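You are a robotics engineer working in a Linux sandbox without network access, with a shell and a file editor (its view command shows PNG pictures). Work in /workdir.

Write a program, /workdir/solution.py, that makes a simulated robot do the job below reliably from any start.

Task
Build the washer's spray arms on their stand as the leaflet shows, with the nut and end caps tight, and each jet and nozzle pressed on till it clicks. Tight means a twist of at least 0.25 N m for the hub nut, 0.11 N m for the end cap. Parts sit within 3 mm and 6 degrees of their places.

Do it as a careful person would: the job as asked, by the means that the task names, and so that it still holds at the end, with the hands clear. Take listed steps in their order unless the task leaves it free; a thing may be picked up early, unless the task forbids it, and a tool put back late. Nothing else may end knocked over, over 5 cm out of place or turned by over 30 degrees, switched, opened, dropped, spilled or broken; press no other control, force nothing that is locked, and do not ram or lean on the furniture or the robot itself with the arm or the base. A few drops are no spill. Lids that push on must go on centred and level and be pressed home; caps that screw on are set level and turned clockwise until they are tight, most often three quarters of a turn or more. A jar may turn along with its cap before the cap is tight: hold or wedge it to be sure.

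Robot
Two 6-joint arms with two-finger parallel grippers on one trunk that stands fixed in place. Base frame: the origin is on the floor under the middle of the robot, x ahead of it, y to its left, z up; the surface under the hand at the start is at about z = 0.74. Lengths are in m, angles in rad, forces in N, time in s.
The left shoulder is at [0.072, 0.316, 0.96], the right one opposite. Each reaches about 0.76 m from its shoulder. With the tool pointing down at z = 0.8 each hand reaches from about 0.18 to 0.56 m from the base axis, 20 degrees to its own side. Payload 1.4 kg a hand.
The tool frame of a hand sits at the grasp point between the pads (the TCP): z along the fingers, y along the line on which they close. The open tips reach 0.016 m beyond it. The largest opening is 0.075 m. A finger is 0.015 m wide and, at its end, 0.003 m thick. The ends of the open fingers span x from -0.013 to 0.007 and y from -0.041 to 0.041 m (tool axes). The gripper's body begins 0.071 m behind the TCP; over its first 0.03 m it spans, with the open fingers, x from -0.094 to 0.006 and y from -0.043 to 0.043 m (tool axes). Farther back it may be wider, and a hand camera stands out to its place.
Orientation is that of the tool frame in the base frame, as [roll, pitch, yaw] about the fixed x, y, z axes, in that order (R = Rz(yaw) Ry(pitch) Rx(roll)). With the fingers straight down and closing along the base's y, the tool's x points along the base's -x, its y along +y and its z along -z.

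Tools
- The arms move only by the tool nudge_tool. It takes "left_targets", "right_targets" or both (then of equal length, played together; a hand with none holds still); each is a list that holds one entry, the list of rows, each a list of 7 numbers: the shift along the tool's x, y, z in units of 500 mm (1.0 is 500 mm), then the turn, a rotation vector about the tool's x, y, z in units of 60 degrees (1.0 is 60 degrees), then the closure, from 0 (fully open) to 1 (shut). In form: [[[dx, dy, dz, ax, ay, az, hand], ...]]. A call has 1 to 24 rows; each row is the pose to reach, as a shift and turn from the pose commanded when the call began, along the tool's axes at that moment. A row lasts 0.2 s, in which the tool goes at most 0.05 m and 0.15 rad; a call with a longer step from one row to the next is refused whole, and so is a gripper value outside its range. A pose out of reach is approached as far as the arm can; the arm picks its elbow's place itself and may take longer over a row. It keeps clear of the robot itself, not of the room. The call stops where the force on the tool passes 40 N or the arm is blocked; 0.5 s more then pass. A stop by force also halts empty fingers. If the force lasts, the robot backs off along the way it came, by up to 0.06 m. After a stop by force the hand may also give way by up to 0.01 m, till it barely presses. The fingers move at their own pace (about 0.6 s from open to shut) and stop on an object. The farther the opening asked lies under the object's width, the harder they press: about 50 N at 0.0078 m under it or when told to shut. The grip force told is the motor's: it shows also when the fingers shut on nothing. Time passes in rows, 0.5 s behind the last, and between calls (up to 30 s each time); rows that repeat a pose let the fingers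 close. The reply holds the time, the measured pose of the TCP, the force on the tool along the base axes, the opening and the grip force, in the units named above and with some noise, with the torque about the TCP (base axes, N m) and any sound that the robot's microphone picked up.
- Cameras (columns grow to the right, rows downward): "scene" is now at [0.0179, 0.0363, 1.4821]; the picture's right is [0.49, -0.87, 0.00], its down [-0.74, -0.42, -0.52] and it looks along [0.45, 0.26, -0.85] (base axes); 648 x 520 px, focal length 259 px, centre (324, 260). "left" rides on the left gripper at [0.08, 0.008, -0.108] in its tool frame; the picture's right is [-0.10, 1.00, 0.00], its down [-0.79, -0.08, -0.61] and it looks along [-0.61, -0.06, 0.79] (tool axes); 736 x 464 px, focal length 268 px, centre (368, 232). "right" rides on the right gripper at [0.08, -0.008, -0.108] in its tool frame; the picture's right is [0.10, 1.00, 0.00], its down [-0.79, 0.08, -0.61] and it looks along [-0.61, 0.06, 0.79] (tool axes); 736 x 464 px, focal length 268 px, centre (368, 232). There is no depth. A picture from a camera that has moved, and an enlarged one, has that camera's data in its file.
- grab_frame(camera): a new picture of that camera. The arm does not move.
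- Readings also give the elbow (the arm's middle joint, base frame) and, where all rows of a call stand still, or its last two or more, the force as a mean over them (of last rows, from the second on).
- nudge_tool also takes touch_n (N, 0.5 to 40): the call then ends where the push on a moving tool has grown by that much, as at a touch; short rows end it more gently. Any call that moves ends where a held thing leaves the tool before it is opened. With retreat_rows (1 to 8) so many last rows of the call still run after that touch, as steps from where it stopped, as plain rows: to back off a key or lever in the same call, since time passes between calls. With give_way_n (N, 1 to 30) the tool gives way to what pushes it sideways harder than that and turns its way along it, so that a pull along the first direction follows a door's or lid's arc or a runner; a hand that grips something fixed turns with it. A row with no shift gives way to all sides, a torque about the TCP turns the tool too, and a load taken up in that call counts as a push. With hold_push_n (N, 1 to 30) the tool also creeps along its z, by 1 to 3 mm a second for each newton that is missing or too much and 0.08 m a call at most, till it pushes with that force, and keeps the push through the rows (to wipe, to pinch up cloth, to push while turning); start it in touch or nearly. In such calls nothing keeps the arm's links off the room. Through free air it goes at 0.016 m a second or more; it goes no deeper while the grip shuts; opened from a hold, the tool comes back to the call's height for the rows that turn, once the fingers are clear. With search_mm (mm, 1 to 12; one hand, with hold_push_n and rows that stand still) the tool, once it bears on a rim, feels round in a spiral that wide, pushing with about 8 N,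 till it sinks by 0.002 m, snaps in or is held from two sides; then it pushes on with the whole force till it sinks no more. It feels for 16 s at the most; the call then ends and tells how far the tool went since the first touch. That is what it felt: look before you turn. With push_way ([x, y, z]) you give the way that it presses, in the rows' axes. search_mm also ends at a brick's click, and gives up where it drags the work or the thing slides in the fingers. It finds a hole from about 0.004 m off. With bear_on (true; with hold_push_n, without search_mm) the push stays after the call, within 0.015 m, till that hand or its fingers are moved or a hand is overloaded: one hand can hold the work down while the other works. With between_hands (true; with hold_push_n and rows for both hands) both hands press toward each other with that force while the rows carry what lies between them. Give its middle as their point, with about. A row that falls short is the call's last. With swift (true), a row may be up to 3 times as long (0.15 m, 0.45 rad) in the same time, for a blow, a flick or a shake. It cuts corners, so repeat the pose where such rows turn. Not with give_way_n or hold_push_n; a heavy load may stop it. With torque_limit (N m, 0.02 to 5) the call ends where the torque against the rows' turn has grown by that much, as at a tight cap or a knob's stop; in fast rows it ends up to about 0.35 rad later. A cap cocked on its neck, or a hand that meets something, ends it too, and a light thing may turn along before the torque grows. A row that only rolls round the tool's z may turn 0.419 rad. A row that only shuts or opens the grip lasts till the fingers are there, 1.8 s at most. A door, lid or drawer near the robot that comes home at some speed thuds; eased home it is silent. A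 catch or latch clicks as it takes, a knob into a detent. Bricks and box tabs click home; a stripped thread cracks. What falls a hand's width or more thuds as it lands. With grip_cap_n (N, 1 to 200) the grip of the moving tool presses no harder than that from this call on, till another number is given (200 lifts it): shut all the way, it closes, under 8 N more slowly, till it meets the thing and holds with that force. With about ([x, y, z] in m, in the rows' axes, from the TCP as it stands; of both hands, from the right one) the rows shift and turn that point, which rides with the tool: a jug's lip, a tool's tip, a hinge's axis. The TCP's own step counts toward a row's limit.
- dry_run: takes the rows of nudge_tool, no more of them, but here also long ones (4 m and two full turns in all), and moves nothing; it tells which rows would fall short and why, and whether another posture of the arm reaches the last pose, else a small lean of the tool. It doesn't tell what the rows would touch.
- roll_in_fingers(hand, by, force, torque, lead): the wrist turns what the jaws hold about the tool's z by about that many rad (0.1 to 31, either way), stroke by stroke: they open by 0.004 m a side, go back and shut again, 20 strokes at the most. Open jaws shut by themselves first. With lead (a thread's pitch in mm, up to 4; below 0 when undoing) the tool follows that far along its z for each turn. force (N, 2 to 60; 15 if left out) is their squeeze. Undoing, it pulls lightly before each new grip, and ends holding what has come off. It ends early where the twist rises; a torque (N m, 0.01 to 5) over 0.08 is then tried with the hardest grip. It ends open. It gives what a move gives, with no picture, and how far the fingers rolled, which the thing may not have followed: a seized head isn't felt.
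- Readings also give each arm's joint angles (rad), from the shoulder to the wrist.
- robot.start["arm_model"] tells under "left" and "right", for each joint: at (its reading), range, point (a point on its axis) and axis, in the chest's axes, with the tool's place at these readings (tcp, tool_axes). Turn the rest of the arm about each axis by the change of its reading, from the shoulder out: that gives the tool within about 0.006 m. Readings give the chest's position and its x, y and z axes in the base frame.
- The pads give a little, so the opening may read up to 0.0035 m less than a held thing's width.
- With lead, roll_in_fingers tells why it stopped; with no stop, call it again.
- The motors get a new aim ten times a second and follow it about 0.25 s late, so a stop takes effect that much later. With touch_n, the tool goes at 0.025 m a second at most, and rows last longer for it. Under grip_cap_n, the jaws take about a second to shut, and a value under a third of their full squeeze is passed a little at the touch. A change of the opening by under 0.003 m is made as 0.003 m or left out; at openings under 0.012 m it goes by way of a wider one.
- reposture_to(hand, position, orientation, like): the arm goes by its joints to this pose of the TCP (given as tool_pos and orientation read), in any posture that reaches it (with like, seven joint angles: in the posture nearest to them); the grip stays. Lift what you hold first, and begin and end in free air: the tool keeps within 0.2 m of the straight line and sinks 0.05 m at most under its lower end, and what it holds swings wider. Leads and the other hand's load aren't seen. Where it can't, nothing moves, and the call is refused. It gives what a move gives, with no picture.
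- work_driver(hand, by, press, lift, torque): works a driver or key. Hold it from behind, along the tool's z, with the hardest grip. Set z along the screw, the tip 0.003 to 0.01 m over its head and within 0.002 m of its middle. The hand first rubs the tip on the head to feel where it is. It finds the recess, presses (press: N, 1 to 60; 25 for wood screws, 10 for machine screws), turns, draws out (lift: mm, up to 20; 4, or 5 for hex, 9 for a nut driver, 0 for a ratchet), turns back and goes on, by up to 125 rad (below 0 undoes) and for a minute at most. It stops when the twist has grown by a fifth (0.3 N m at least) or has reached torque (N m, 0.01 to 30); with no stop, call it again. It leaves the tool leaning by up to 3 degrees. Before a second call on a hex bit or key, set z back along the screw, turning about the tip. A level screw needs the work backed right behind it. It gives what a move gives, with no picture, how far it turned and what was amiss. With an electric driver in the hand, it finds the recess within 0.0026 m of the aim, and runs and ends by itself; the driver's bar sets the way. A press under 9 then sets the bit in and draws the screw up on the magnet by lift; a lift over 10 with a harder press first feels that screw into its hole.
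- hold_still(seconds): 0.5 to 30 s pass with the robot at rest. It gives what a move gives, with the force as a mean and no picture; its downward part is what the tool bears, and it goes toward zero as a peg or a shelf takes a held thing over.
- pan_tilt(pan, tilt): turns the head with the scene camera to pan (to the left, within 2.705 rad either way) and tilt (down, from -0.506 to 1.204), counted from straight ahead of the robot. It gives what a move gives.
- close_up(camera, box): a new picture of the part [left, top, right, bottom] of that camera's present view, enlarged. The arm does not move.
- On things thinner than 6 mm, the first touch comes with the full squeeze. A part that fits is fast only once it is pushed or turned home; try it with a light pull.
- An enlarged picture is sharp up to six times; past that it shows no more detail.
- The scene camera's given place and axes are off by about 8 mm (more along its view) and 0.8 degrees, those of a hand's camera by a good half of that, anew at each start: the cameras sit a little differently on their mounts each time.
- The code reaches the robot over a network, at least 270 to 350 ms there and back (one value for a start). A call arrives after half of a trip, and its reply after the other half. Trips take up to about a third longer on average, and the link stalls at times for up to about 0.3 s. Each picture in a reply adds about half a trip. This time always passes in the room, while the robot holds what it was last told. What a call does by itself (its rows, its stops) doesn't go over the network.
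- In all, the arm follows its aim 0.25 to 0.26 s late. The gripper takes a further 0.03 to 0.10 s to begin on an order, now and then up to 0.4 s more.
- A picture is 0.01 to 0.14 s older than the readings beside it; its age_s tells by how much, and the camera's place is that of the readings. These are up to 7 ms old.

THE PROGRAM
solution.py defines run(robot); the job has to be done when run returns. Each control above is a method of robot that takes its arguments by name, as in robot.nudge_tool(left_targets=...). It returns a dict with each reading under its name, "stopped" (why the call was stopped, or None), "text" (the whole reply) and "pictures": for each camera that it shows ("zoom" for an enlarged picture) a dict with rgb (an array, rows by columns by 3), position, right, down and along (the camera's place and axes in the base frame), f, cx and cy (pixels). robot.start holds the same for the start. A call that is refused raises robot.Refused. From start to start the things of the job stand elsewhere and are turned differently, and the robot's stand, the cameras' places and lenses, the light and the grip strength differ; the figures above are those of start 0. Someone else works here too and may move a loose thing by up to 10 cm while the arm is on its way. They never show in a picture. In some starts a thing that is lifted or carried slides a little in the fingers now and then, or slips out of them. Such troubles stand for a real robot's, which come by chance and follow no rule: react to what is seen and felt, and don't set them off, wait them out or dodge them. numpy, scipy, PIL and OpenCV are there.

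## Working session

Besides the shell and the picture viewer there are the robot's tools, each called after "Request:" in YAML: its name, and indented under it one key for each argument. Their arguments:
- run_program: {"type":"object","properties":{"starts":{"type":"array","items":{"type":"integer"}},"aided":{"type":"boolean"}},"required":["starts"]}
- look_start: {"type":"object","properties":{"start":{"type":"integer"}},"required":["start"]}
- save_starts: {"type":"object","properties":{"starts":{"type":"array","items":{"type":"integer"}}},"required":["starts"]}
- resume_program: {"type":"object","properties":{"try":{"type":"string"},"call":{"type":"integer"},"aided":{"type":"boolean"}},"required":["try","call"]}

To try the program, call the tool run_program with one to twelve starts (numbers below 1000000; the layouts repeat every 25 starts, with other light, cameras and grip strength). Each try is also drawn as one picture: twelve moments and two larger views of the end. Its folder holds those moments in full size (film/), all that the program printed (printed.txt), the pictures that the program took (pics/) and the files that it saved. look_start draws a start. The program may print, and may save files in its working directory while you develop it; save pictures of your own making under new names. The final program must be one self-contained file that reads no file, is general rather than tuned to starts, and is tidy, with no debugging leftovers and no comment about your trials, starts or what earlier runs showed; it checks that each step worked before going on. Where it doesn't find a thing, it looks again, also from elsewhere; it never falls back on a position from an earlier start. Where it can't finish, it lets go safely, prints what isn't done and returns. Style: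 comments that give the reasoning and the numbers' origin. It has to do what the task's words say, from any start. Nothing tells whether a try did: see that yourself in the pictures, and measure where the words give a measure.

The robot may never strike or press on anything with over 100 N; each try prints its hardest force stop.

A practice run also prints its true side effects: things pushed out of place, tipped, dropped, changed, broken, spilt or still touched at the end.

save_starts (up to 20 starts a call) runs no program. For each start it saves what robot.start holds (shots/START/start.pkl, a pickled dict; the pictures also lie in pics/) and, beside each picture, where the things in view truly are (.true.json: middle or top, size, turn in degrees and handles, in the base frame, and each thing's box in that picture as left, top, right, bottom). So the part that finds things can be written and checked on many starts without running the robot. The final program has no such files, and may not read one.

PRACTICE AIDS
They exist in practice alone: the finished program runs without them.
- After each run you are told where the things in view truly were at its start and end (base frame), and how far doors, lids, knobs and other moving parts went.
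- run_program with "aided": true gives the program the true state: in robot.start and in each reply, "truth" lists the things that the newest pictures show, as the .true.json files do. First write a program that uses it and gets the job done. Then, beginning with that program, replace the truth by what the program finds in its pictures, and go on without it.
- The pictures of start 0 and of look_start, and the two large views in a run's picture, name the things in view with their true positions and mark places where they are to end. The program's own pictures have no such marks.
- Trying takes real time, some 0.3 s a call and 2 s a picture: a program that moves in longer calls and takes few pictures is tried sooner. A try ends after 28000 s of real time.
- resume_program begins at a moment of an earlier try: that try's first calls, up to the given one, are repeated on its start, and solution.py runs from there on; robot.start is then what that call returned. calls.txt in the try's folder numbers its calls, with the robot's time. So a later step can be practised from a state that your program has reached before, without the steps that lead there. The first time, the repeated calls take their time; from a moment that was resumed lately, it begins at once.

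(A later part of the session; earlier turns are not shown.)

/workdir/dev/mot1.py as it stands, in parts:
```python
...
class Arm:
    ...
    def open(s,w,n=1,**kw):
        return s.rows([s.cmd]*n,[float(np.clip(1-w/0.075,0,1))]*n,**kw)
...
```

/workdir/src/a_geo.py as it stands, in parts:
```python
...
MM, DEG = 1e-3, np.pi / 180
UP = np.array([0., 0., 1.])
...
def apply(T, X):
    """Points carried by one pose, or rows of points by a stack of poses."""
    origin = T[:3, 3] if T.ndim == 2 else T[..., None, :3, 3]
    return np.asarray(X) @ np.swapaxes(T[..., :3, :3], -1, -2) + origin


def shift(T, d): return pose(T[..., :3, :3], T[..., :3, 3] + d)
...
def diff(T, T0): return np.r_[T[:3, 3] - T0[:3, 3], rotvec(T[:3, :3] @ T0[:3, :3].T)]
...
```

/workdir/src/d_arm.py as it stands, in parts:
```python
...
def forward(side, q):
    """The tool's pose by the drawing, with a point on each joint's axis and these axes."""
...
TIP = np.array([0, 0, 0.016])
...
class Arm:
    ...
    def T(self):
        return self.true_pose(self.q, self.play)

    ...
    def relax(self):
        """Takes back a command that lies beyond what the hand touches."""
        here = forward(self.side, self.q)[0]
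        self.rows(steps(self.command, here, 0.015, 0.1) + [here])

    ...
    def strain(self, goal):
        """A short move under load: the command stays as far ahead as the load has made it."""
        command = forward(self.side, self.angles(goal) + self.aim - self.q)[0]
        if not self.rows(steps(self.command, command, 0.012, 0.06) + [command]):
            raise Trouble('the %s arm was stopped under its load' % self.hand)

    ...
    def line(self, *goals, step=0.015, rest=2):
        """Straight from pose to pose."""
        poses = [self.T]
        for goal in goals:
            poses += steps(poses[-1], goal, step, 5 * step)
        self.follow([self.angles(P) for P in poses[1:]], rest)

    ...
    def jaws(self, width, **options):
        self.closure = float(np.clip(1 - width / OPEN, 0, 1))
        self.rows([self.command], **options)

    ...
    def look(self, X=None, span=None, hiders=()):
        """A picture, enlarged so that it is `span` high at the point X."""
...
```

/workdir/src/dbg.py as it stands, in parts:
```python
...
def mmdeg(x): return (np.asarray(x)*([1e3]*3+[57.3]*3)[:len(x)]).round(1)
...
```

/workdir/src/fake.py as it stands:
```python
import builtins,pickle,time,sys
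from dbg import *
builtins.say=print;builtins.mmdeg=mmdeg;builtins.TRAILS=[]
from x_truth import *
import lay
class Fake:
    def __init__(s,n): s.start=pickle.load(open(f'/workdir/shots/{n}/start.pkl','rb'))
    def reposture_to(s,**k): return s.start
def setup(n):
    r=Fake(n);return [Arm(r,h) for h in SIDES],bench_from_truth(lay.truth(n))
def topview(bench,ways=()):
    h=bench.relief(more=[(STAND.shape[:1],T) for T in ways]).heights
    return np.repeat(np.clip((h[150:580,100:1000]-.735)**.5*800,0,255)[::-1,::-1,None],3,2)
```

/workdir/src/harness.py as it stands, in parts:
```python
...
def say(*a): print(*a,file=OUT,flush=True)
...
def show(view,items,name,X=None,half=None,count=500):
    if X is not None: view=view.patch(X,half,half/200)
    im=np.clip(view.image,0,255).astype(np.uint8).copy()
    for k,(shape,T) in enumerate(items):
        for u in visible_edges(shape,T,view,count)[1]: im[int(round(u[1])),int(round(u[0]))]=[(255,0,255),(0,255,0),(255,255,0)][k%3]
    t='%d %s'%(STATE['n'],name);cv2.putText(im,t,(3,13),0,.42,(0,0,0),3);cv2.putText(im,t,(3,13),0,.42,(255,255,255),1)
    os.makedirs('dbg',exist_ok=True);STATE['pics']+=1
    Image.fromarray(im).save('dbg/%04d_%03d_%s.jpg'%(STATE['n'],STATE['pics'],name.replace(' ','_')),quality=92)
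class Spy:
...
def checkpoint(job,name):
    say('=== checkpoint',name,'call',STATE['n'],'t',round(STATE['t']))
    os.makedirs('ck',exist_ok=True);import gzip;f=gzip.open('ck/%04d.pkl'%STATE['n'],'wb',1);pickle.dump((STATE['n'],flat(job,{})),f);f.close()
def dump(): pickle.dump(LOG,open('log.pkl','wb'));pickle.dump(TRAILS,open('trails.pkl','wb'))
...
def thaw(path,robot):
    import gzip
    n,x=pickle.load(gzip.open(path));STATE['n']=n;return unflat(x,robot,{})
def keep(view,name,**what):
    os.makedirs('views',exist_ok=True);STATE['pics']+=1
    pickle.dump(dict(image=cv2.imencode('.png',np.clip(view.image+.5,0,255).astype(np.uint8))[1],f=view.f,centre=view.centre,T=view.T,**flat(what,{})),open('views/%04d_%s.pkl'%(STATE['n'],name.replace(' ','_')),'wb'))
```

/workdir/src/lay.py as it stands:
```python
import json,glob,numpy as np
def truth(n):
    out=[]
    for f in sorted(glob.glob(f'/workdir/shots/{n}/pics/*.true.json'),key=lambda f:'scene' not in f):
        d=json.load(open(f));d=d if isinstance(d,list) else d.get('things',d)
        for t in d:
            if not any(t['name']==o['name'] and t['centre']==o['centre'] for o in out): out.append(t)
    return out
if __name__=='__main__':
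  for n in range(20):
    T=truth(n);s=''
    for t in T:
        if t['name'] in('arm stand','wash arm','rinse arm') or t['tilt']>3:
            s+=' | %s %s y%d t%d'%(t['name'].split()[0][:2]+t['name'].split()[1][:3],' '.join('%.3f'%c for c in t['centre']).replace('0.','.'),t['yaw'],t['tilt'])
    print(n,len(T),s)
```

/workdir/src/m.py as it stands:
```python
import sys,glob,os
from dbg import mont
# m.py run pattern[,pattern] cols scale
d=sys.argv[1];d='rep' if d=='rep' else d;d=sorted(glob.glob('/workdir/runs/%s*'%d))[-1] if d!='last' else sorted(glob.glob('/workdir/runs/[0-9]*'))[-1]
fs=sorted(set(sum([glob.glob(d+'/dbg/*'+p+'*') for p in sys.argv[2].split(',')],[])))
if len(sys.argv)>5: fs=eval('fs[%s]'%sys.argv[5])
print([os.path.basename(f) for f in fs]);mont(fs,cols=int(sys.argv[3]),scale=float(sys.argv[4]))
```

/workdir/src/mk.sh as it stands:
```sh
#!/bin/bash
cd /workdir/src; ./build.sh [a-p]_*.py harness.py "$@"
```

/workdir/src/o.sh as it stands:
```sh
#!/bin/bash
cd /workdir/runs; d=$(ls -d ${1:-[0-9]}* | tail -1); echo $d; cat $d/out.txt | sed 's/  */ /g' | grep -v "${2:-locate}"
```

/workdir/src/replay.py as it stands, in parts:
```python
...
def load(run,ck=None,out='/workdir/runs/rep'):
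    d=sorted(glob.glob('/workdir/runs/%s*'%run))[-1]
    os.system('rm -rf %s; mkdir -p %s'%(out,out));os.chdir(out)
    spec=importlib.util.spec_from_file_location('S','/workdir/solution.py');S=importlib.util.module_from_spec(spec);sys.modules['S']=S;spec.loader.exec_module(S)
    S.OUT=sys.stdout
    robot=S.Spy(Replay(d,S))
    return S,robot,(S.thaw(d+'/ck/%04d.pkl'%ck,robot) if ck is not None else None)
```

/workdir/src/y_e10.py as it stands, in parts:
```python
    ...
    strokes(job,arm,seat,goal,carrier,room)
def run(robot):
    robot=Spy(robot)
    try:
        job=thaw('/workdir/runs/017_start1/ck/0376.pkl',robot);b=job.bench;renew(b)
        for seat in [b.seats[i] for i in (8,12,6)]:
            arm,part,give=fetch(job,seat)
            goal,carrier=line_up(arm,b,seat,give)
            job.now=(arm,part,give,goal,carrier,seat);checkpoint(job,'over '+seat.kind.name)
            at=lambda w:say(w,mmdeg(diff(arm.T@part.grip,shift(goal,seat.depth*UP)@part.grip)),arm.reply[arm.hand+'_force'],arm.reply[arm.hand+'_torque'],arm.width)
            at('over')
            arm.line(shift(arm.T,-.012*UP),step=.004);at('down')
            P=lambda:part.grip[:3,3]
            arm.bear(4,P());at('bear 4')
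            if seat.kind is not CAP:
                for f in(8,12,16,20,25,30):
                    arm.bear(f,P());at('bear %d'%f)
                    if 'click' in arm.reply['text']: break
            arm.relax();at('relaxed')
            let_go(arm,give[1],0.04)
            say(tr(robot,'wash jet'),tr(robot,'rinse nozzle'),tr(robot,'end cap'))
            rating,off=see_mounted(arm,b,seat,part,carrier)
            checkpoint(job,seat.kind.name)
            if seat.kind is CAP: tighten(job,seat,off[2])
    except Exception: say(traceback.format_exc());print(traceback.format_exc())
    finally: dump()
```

```bash
cd /workdir/src; ./o.sh 019 | cut -c1-300
```

```text
019_start1
 inspect jet 0.96 [ 1. 1.1 -0.5] [-0.0088 -0.0003 1. ] ground 0.7474
 plan jet 3.6 left tilts [10, 10] roomy 1 1 to None
 hover jet 0.97 [ 0.4 0.4 0.4 0.6 -0.1 0. ]
 settle [ 1.5 -1. 0.8 -0.1 -0.2 0. ] [ 0. 0. 0. 0. 0. -2.24] -> [0.6 0.2 1.9]
 shut 0.0177 51.9 [-0.5 -0.2 -1.9 -0.2 -0.1 2.4]
 grip jet 0.69 0.83 change [-1.1 -0. 2.3 -0.7 0.9 0.3] middle [-2.4 -0.2 12.3] sd [0.1 0.1 0.2 0.2 0.2 1.4] width 0.0177
 guide 0.93 [-0.6 0.6 -1.1 -0.1 0.2 -0.9] sd [0.2 0.2 0.5 0.1 0.1 0.1]
 grip jet 0.69 0.85 change [ 0.3 -0.1 0.3 -0. -0.4 0. ] middle [-2.1 -0.2 12.5] sd [0.1 0.2 0.2 0.2 0.2 1.4] width 0.0177
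 guide 0.87 [-0.6 -0.2 -0.7 -0.1 0.1 -0.4] sd [0.2 0.2 0.5 0.1 0.3 0. ]
 settle [ 0.8 0.5 -1.6 0.1 0.1 0. ] [0. 0. 0. 0. 0. 1.17] -> [ 0.1 0.2 -1.5]
 lined up [-0.1 -0.2 13.5 -0. -0.2 -1.4]
=== checkpoint over jet call 395 t 803
over [-0.1 -0.2 5.5 -0. -0.2 -1.4] [0.3, -0.5, 2.9] [0.11, 0.07, 0.09] 0.0177
down [-1.7 1.9 -0.7 0.2 0.1 -1.5] [0.3, -2.6, 8.0] [0.13, 0.08, 0.06] 0.0177
bear 4 [-2.2 2.5 -1.1 0.3 0.1 -1.5] [2.1, -1.6, 8.8] [-0.04, 0.07, -0.02] 0.0177
bear 8 [-2.2 2.6 -1.6 0.4 0.2 -1.6] [0.1, 0.0, 11.9] [-0.09, 0.04, 0.03] 0.0177
bear 12 [-2.4 2.9 -2.5 0.4 0.1 -1.6] [3.3, -5.3, 19.3] [-0.11, 0.09, 0.02] 0.0177
bear 16 [-3.3 3.9 -4.5 0.5 0.3 -1.6] [3.4, -3.5, 21.3] [-0.07, 0.12, 0.06] 0.0177
bear 20 [-3.7 4.7 -5.8 0.6 0.3 -1.6] [-0.5, -1.7, 23.6] [-0.12, 0.11, 0.03] 0.0177
bear 25 [ -5.7 9.4 -12.9 1.8 0.7 -1.6] [-1.9, 2.0, 27.1] [-0.07, 0.13, 0.05] 0.0177
bear 30 [ -6.9 10.4 -18.2 2.2 1. -1.8] [4.7, -4.0, 33.6] [0.0, 0.21, 0.07] 0.0177
relaxed [-3.5 7. -8. 1. -0.2 -1.8] [-2.1, 2.8, 3.7] [-0.13, -0.02, 0.02] 0.0177
[([0.393, -0.029, 0.821], 156.0, [0.807, 0.835])] [] []
 guide 0.9 [ 0.6 -0.3 1.5 -0.1 -0.1 0.6] sd [0.2 0.3 0.7 0.2 0.2 0.1]
 mounted jet 0.51 [ 0.4 0.3 -3.4 -0.1 0.5 0. ] [0.53 0.45 0.29 0.17 0.31 0.31 0.31 0.28 0.18 0.14 0.15 0.17 0.18 0.17 0.18 0.17]
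=== checkpoint jet call 408 t 823
 inspect nozzle 0.98 [ 0.4 1.8 -2.8] [ 0.0006 -0.0077 -1. ] ground 0.7372
 plan nozzle 11.8 left tilts [50, 35] roomy 1 1 to (array([0.3064, 0.5736, 0.7476]), array([-0.7071, 0.7071, 0. ]))
 hover nozzle 0.92 [-0.4 3.9 -2.8 -0.5 0.2 -0.5]
 shut 0.0135 52.2 [-1. -1.2 1.3 -0.3 -0.1 -0.5]
 grip nozzle 0.68 0.75 change [-0.9 -0.3 0.1 -0.1 0.2 0.2] middle [ 1.2 -0.3 14.6] sd [0.1 0.2 0. 0.1 0.2 1.7] width 0.0135
 grip nozzle 0.31 0.66 change [-0.6 0.1 0.4 -0.1 0.1 0.1] middle [ 0.6 -0.2 14.9] sd [0.1 0. 0.3 1.2 1.2 0.3] width 0.0135
Traceback (most recent call last):
 File "solution.py", line 1645, in run
 arm,part,give=fetch(job,seat)
 ~~~~~^^^^^^^^^^
 File "solution.py", line 1601, in fetch
 put(arm,b,give,T)
 ~~~^^^^^^^^^^^^^^
 File "solution.py", line 1353, in put
 see_grip(arm)
 ~~~~~~~~^^^^^
 File "solution.py", line 1310, in see_grip
 raise Trouble('the %s is no longer in the fingers' % kind.name)
<run_path>.Trouble: the nozzle is no longer in the fingers
```

```bash
cd /workdir/src; python m.py 019 '' 4 .65
```

```text
['0378_001_inspect_jet_0.96.jpg', '0381_003_hover_jet_0.97.jpg', '0386_005_grip_jet_0.69.jpg', '0390_007_seat_0.93.jpg', '0390_009_seat_0.93.jpg', '0391_011_grip_jet_0.69.jpg', '0394_013_seat_0.87.jpg', '0394_015_seat_0.87.jpg', '0408_017_seat_0.90.jpg', '0408_019_seat_0.90.jpg', '0408_021_mounted_jet_0.51.jpg', '0413_023_inspect_nozzle_0.98.jpg', '0419_025_hover_nozzle_0.92.jpg', '0423_027_grip_nozzle_0.68.jpg', '0426_029_grip_nozzle_0.31.jpg']
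```

View /workdir/pics/a.png

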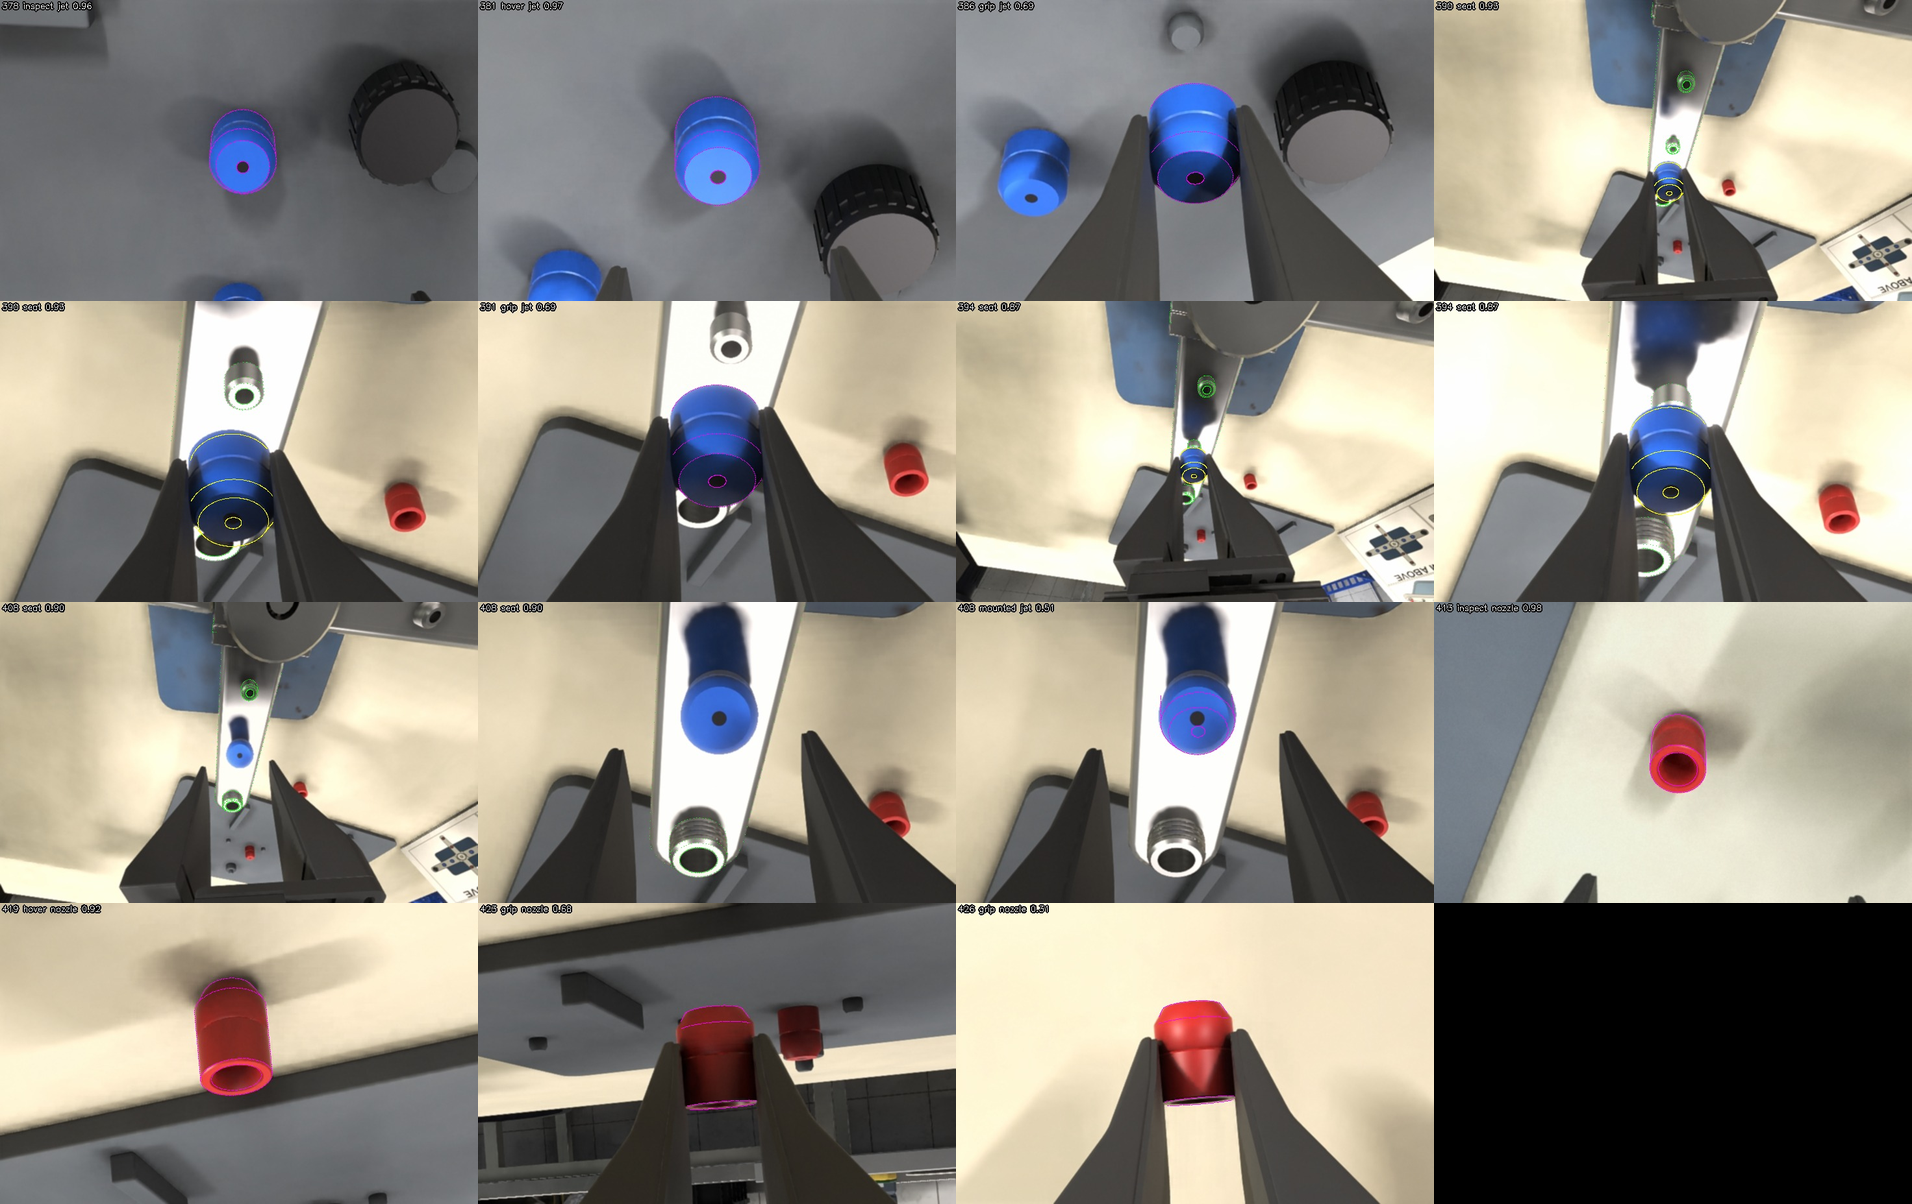

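```bash
cd /workdir/src; cat > t11.py <<'E'
from fake import *
TR=pickle.load(open(glob.glob('/workdir/runs/%s*/trails.pkl'%sys.argv[1])[0],'rb'))
for i,(side,start,at,lead,q,n,path,held) in enumerate(TR):
    P=lambda q:apply(forward(side,q)[0],TIP)
    print(i,side,n,held,'way',mmdeg(P(at)-P(start)),'err',mmdeg(P(q)-P(at)),'dq',((at-start)/DEG).round(1),'lead',(lead/DEG).round(1),'qerr',((q-at)/DEG).round(2),'q',(q/DEG).round())
E
python t11.py 019 | cut -c1-260
```

```text
0 1 14 None way [121.1 306.9 -65.1] err [-2.   5.3 -0.9] dq [ 45.3   7.5   2.  -13.9  -1.5   9.6] lead [ 0.3  1.3  1.1 -1.5 -0.8  0.9] qerr [ 0.55 -0.25  0.66 -0.43 -0.31  0.52] q [ 7. 44. 76. 53. -2.  4.]
1 1 11 None way [-15.  -11.4  -8.8] err [-2.6 -1.1 -4.7] dq [  0.   -8.   15.6 -11.   -5.9 -39.3] lead [-0.3 -1.3  1.1 -1.4 -0.8 -0.9] qerr [-0.08  0.72 -0.06  0.29 -0.01 -0.3 ] q [  7.  36.  92.  43.  -8. -35.]
2 1 6 None way [  2.6   2.  -50.2] err [-1.6  1.4 -0.8] dq [ 0.2  5.3  3.8 -9.9  0.   0.5] lead [ 0.3  1.3  1.1 -1.4 -0.8  0.9] qerr [ 0.16 -0.03  0.27 -0.1  -0.11  0.16] q [  8.  42.  96.  33.  -8. -35.]
3 1 2 None way [ 1.3 -1.3 -0. ] err [-0.4 -0.5 -1.2] dq [ 0.   0.   0.   0.   0.  -2.4] lead [ 0.1  1.4  0.8 -1.3 -0.7 -0.9] qerr [-0.05  0.1   0.13 -0.16 -0.02 -0.21] q [  8.  42.  96.  32.  -8. -37.]
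4 1 4 jet way [ 0.   0.  40.5] err [-1.8  0.4 -2.9] dq [ 0.  -4.6 -2.6  7.1  0.   0. ] lead [ 0.2 -1.3 -1.1  1.4 -0.7 -0.6] qerr [ 0.05  0.38  0.07  0.05 -0.13 -0.24] q [  8.  38.  94.  40.  -8. -38.]
5 1 24 jet way [ -74.1 -397.2   67.1] err [-3.4 -1.8 -5.5] dq [-53.9  10.3 -33.8  20.9  11.5  55.2] lead [-0.3  1.5  1.1 -1.4  0.8 -0.9] qerr [-0.37  0.48  0.37 -0.37  0.12 -0.43] q [-47.  48.  60.  60.   3.  17.]
6 1 3 jet way [  5.6   3.4 -20. ] err [-1.2 -1.1  0.6] dq [ 0.7  1.1  2.6 -3.7  0.   0.5] lead [ 0.3  1.1  1.  -1.4  0.7  0.8] qerr [-0.12 -0.17  0.16 -0.07  0.26  0.29] q [-46.  49.  63.  56.   3.  18.]
7 1 2 jet way [0.8 0.4 0. ] err [ 0.   0.1 -0.2] dq [0.  0.  0.  0.  0.  1.2] lead [ 0.4  1.4  0.6 -1.1  0.5  0.8] qerr [ 0.01  0.04 -0.02 -0.   -0.04 -0.2 ] q [-46.  49.  64.  56.   3.  19.]
8 1 5 jet way [  0.   -0.  -12.2] err [-1.8  1.9  5.8] dq [ 0.   0.6  1.7 -2.3  0.   0. ] lead [ 0.4  1.4  1.  -1.4  0.5  1. ] qerr [ 0.03 -0.5  -0.45  1.39  0.12  0.17] q [-46.  49.  65.  55.   3.  19.]
9 1 4 None way [ 0.3  1.2 39.9] err [-1.5  3.3 -3.7] dq [ 0.1 -1.8 -6.   7.9  0.   0. ] lead [ 0.3 -1.4 -1.   1.4  0.1  0.2] qerr [ 0.17 -0.08  0.96 -0.26  0.08  0.11] q [-46.  47.  63.  61.   2.  19.]
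10 1 28 None way [-241.2  556.5  401.9] err [-1.6 -1.9  1.6] dq [115.  -75.3  11.7   7.9  -2.5 -19.3] lead [ 0.3 -0.6  1.1  1.4 -0.8 -0.8] qerr [-0.25 -0.73  0.43 -0.37 -0.59  0.02] q [ 69. -29.  75.  68.  -1.  -0.]
11 -1 27 None way [ 376.1  426.8 -445.8] err [-9.5  8.  -9.1] dq [ 92.7  85.3 -19.4 -12.1  -2.    0.7] lead [ 0.3  1.6 -0.8 -1.2 -0.8  1.3] qerr [ 0.43  0.37  1.41 -0.64 -2.07  1.13] q [24. 57. 57. 56. -2.  1.]
12 -1 28 None way [-359.5 -434.2  454.2] err [-8.6  0.5  0.5] dq [-93.  -85.4  18.   12.6   2.1  -1.5] lead [-0.3 -0.6  0.8  1.1  1.  -0.8] qerr [-0.05 -0.63  0.21  0.18  2.24 -0.59] q [-69. -29.  75.  69.   2.  -1.]
13 1 34 None way [ 363.3 -638.1 -447.1] err [-0.2 -4.4  2.1] dq [-101.8   98.4  -34.2  -25.1   45.7   61.7] lead [-0.3  1.5 -1.  -1.4  0.8  0.8] qerr [-0.42  0.1  -0.54 -0.22 -0.22  0.03] q [-34.  69.  40.  43.  44.  61.]
14 1 6 None way [  2.4  10.3 -59.5] err [-0.9 -1.   0.8] dq [ 1.   3.9  5.6 -8.6  0.3  0.4] lead [ 0.3  1.5  1.  -1.4  1.   0.9] qerr [-0.15 -0.11  0.02  0.12 -0.06  0.3 ] q [-33.  73.  46.  35.  45.  62.]
15 1 5 nozzle way [-0.2  0.1 40.7] err [ 0.8  1.3 -5.8] dq [ 0.  -3.8 -1.9  5.7  0.   0. ] lead [ 0.4 -1.5 -1.   1.4  0.7  0.5] qerr [ 0.13  0.63 -0.03 -0.35 -0.04  0.17] q [-33.  70.  44.  40.  45.  62.]
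16 1 30 nozzle way [-210.9  690.4    3.5] err [-2.8  0.6 -3.9] dq [ 60.1 -26.6  57.6   5.5 -80.6  10.8] lead [ 0.3  1.2  1.  -1.5 -0.8  0.8] qerr [ 0.31  0.55  0.19 -0.31  0.04  0.53] q [ 28.  44. 102.  45. -36.  73.]
```

```bash
cd /workdir/src; python - <<'E'
s=open('y_e10.py').read()
a=s.index("def run(robot)")
s=s[:a]+'''def run(robot):
    robot=Spy(robot)
    try:
        job=thaw('/workdir/runs/019_start1/ck/0395.pkl',robot);b=job.bench
        arm,part,give,goal,carrier,seat=job.now
        def at(w):
            view=arm.look(apply(arm.T,TIP),.045);show(view,[],w);keep(view,'p')
            say(w,mmdeg(diff(arm.T@part.grip,shift(goal,seat.depth*UP)@part.grip)),((arm.aim-arm.q)/DEG).round(1),arm.reply[arm.hand+'_force'],arm.width,[(t['centre'],t['tilt'],t['foot_top_z']) for t in robot.truth if t['name']=='wash jet' and t['centre'][2]>.79])
        at('over')
        P=arm.T
        for k in range(1,6):
            arm.strain(shift(arm.T,-.003*UP));at('down%d'%k)
        arm.relax();at('relaxed')
        arm.jaws(.037);at('open')
        arm.line(shift(arm.T,.03*UP),rest=3);at('up')
        checkpoint(job,'laid')
    except Exception: say(traceback.format_exc());print(traceback.format_exc())
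    finally: dump()
'''
open('y_e11.py','w').write(s)
E
./mk.sh x_truth.py y_e11.py
```

```text
(no output)
```

Request:
resume_program:
  try: "019_start1"
  call: 395
  aided: true

```text
start 1: the program ran to its end; ended at 819 s after 17 calls; force stops 0; side effects: none; picture: runs/020_start1/film.png
truly, at the start (base frame, m): arm stand middle [0.458, 0.048, 0.802], turned 108.0 degrees; bearing ring middle [0.542, 0.449, 0.752], turned -14.0 degrees; wash arm middle [0.545, 0.29, 0.772], turned 0.0 degrees; arm spacer middle [0.718, -0.311, 0.757], turned 24.0 degrees; rinse arm middle [0.545, -0.17, 0.768], turned 0.0 degrees; thrust washer middle [0.505, -0.3, 0.76], turned -90.0 degrees; hub nut middle [0.38, -0.277, 0.758], turned 39.0 degrees; end cap middle [0.41, 0.42, 0.757], turned -90.0 degrees; end cap middle [0.46, 0.4, 0.757], turned -141.0 degrees; wash jet middle [0.333, 0.431, 0.749], turned 56.0 degrees; wash jet middle [0.47, 0.355, 0.757], turned -90.0 degrees; wash jet middle [0.674, 0.444, 0.757], turned -60.0 degrees; rinse nozzle middle [0.458, -0.324, 0.757], turned -103.0 degrees; rinse nozzle middle [0.507, -0.097, 0.749], turned 66.0 degrees; rinse nozzle middle [0.51, -0.238, 0.757], turned -84.0 degrees; rinse nozzle middle [0.673, -0.251, 0.757], turned -102.0 degrees
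truly, at the end (base frame, m): arm stand middle [0.364, 0.059, 0.802], turned 108.0 degrees; bearing ring middle [0.364, 0.061, 0.784], turned -76.0 degrees; wash arm middle [0.365, 0.06, 0.804], turned -73.0 degrees; arm spacer middle [0.363, 0.059, 0.818], turned 96.0 degrees; rinse arm middle [0.364, 0.059, 0.838], turned 16.0 degrees; thrust washer middle [0.364, 0.058, 0.843], turned -58.0 degrees; hub nut middle [0.364, 0.059, 0.855], turned 158.0 degrees; end cap middle [0.41, 0.42, 0.757], turned -90.0 degrees; wash jet middle [0.333, 0.431, 0.749], turned 56.0 degrees; wash jet middle [0.394, -0.034, 0.819], turned 156.0 degrees; wash jet middle [0.674, 0.444, 0.757], turned -60.0 degrees; rinse nozzle middle [0.458, -0.324, 0.757], turned -103.0 degrees; rinse nozzle middle [0.507, -0.097, 0.749], turned 66.0 degrees; rinse nozzle middle [0.51, -0.238, 0.757], turned -84.0 degrees; spray arm nozzle board middle [0.545, -0.245, 0.752], turned -90.0 degrees; spray arm jet board middle [0.545, 0.365, 0.748], turned -90.0 degrees
```

```bash
cd /workdir/src; ./o.sh 020 | cut -c1-300; python m.py 020 '' 3 .8
```

```text
020_start1
over [-0.2 0. 5.4 -0. -0.2 -1.4] [ 0.4 1.4 0.5 -1. 0.5 1. ] [0.3, -0.5, 2.9] 0.0177 [([0.394, -0.033, 0.832], 1, [0.822, 0.841])]
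down1 [ 0.1 -0.1 3.1 -0.1 -0.3 -1.4] [ 0.4 1.6 0.5 -1. 0.5 1. ] [0.7, -2.1, 3.4] 0.0177 [([0.394, -0.034, 0.829], 0, [0.82, 0.839])]
down2 [-0.3 0.4 -0.8 -0.1 -0.3 -1.4] [ 0.3 1.7 0.1 -0.7 0.5 0.9] [0.9, -1.0, 3.0] 0.0177 [([0.393, -0.033, 0.825], 1, [0.816, 0.834])]
down3 [ 0.2 -0. -1.9 -0.2 -0.4 -1.4] [ 0.2 1.8 0.3 -0.9 0.5 0.9] [0.0, 0.0, 3.0] 0.0177 [([0.394, -0.033, 0.824], 0, [0.815, 0.833])]
down4 [ 0.6 -0.2 -4.9 -0.2 -0.4 -1.4] [ 0.2 1.7 0.5 -1. 0.5 0.9] [-0.1, -0.8, 2.7] 0.0177 [([0.394, -0.033, 0.821], 0, [0.812, 0.83])]
down5 [ 0.6 -0.2 -7.5 -0.2 -0.4 -1.4] [ 0.1 1.7 0.5 -1.1 0.4 0.9] [0.2, -0.4, 3.6] 0.0177 [([0.394, -0.034, 0.819], 0, [0.81, 0.828])]
relaxed [ 0.9 -0.6 -6.4 -0.3 -0.5 -1.4] [ 0. 0.1 0.2 -0.1 0. 0. ] [0.2, 0.7, 1.0] 0.0177 [([0.394, -0.034, 0.819], 0, [0.81, 0.828])]
open [ 1. -0.6 -6.4 -0.3 -0.5 -1.4] [ 0.1 0.1 0.2 -0.1 0.1 0. ] [0.5, -0.9, -0.4] 0.0369 [([0.394, -0.034, 0.819], 0, [0.81, 0.828])]
up [-2.1 1.9 18.2 0.3 0.1 -1.4] [-0. -1.6 -1.9 1.6 0. -0. ] [-1.4, 1.3, -4.9] 0.0369 [([0.394, -0.034, 0.819], 0, [0.81, 0.828])]
=== checkpoint laid call 412 t 819
['0396_001_over.jpg', '0398_003_down1.jpg', '0400_005_down2.jpg', '0402_007_down3.jpg', '0404_009_down4.jpg', '0406_011_down5.jpg', '0408_013_relaxed.jpg', '0410_015_open.jpg', '0412_017_up.jpg']
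```

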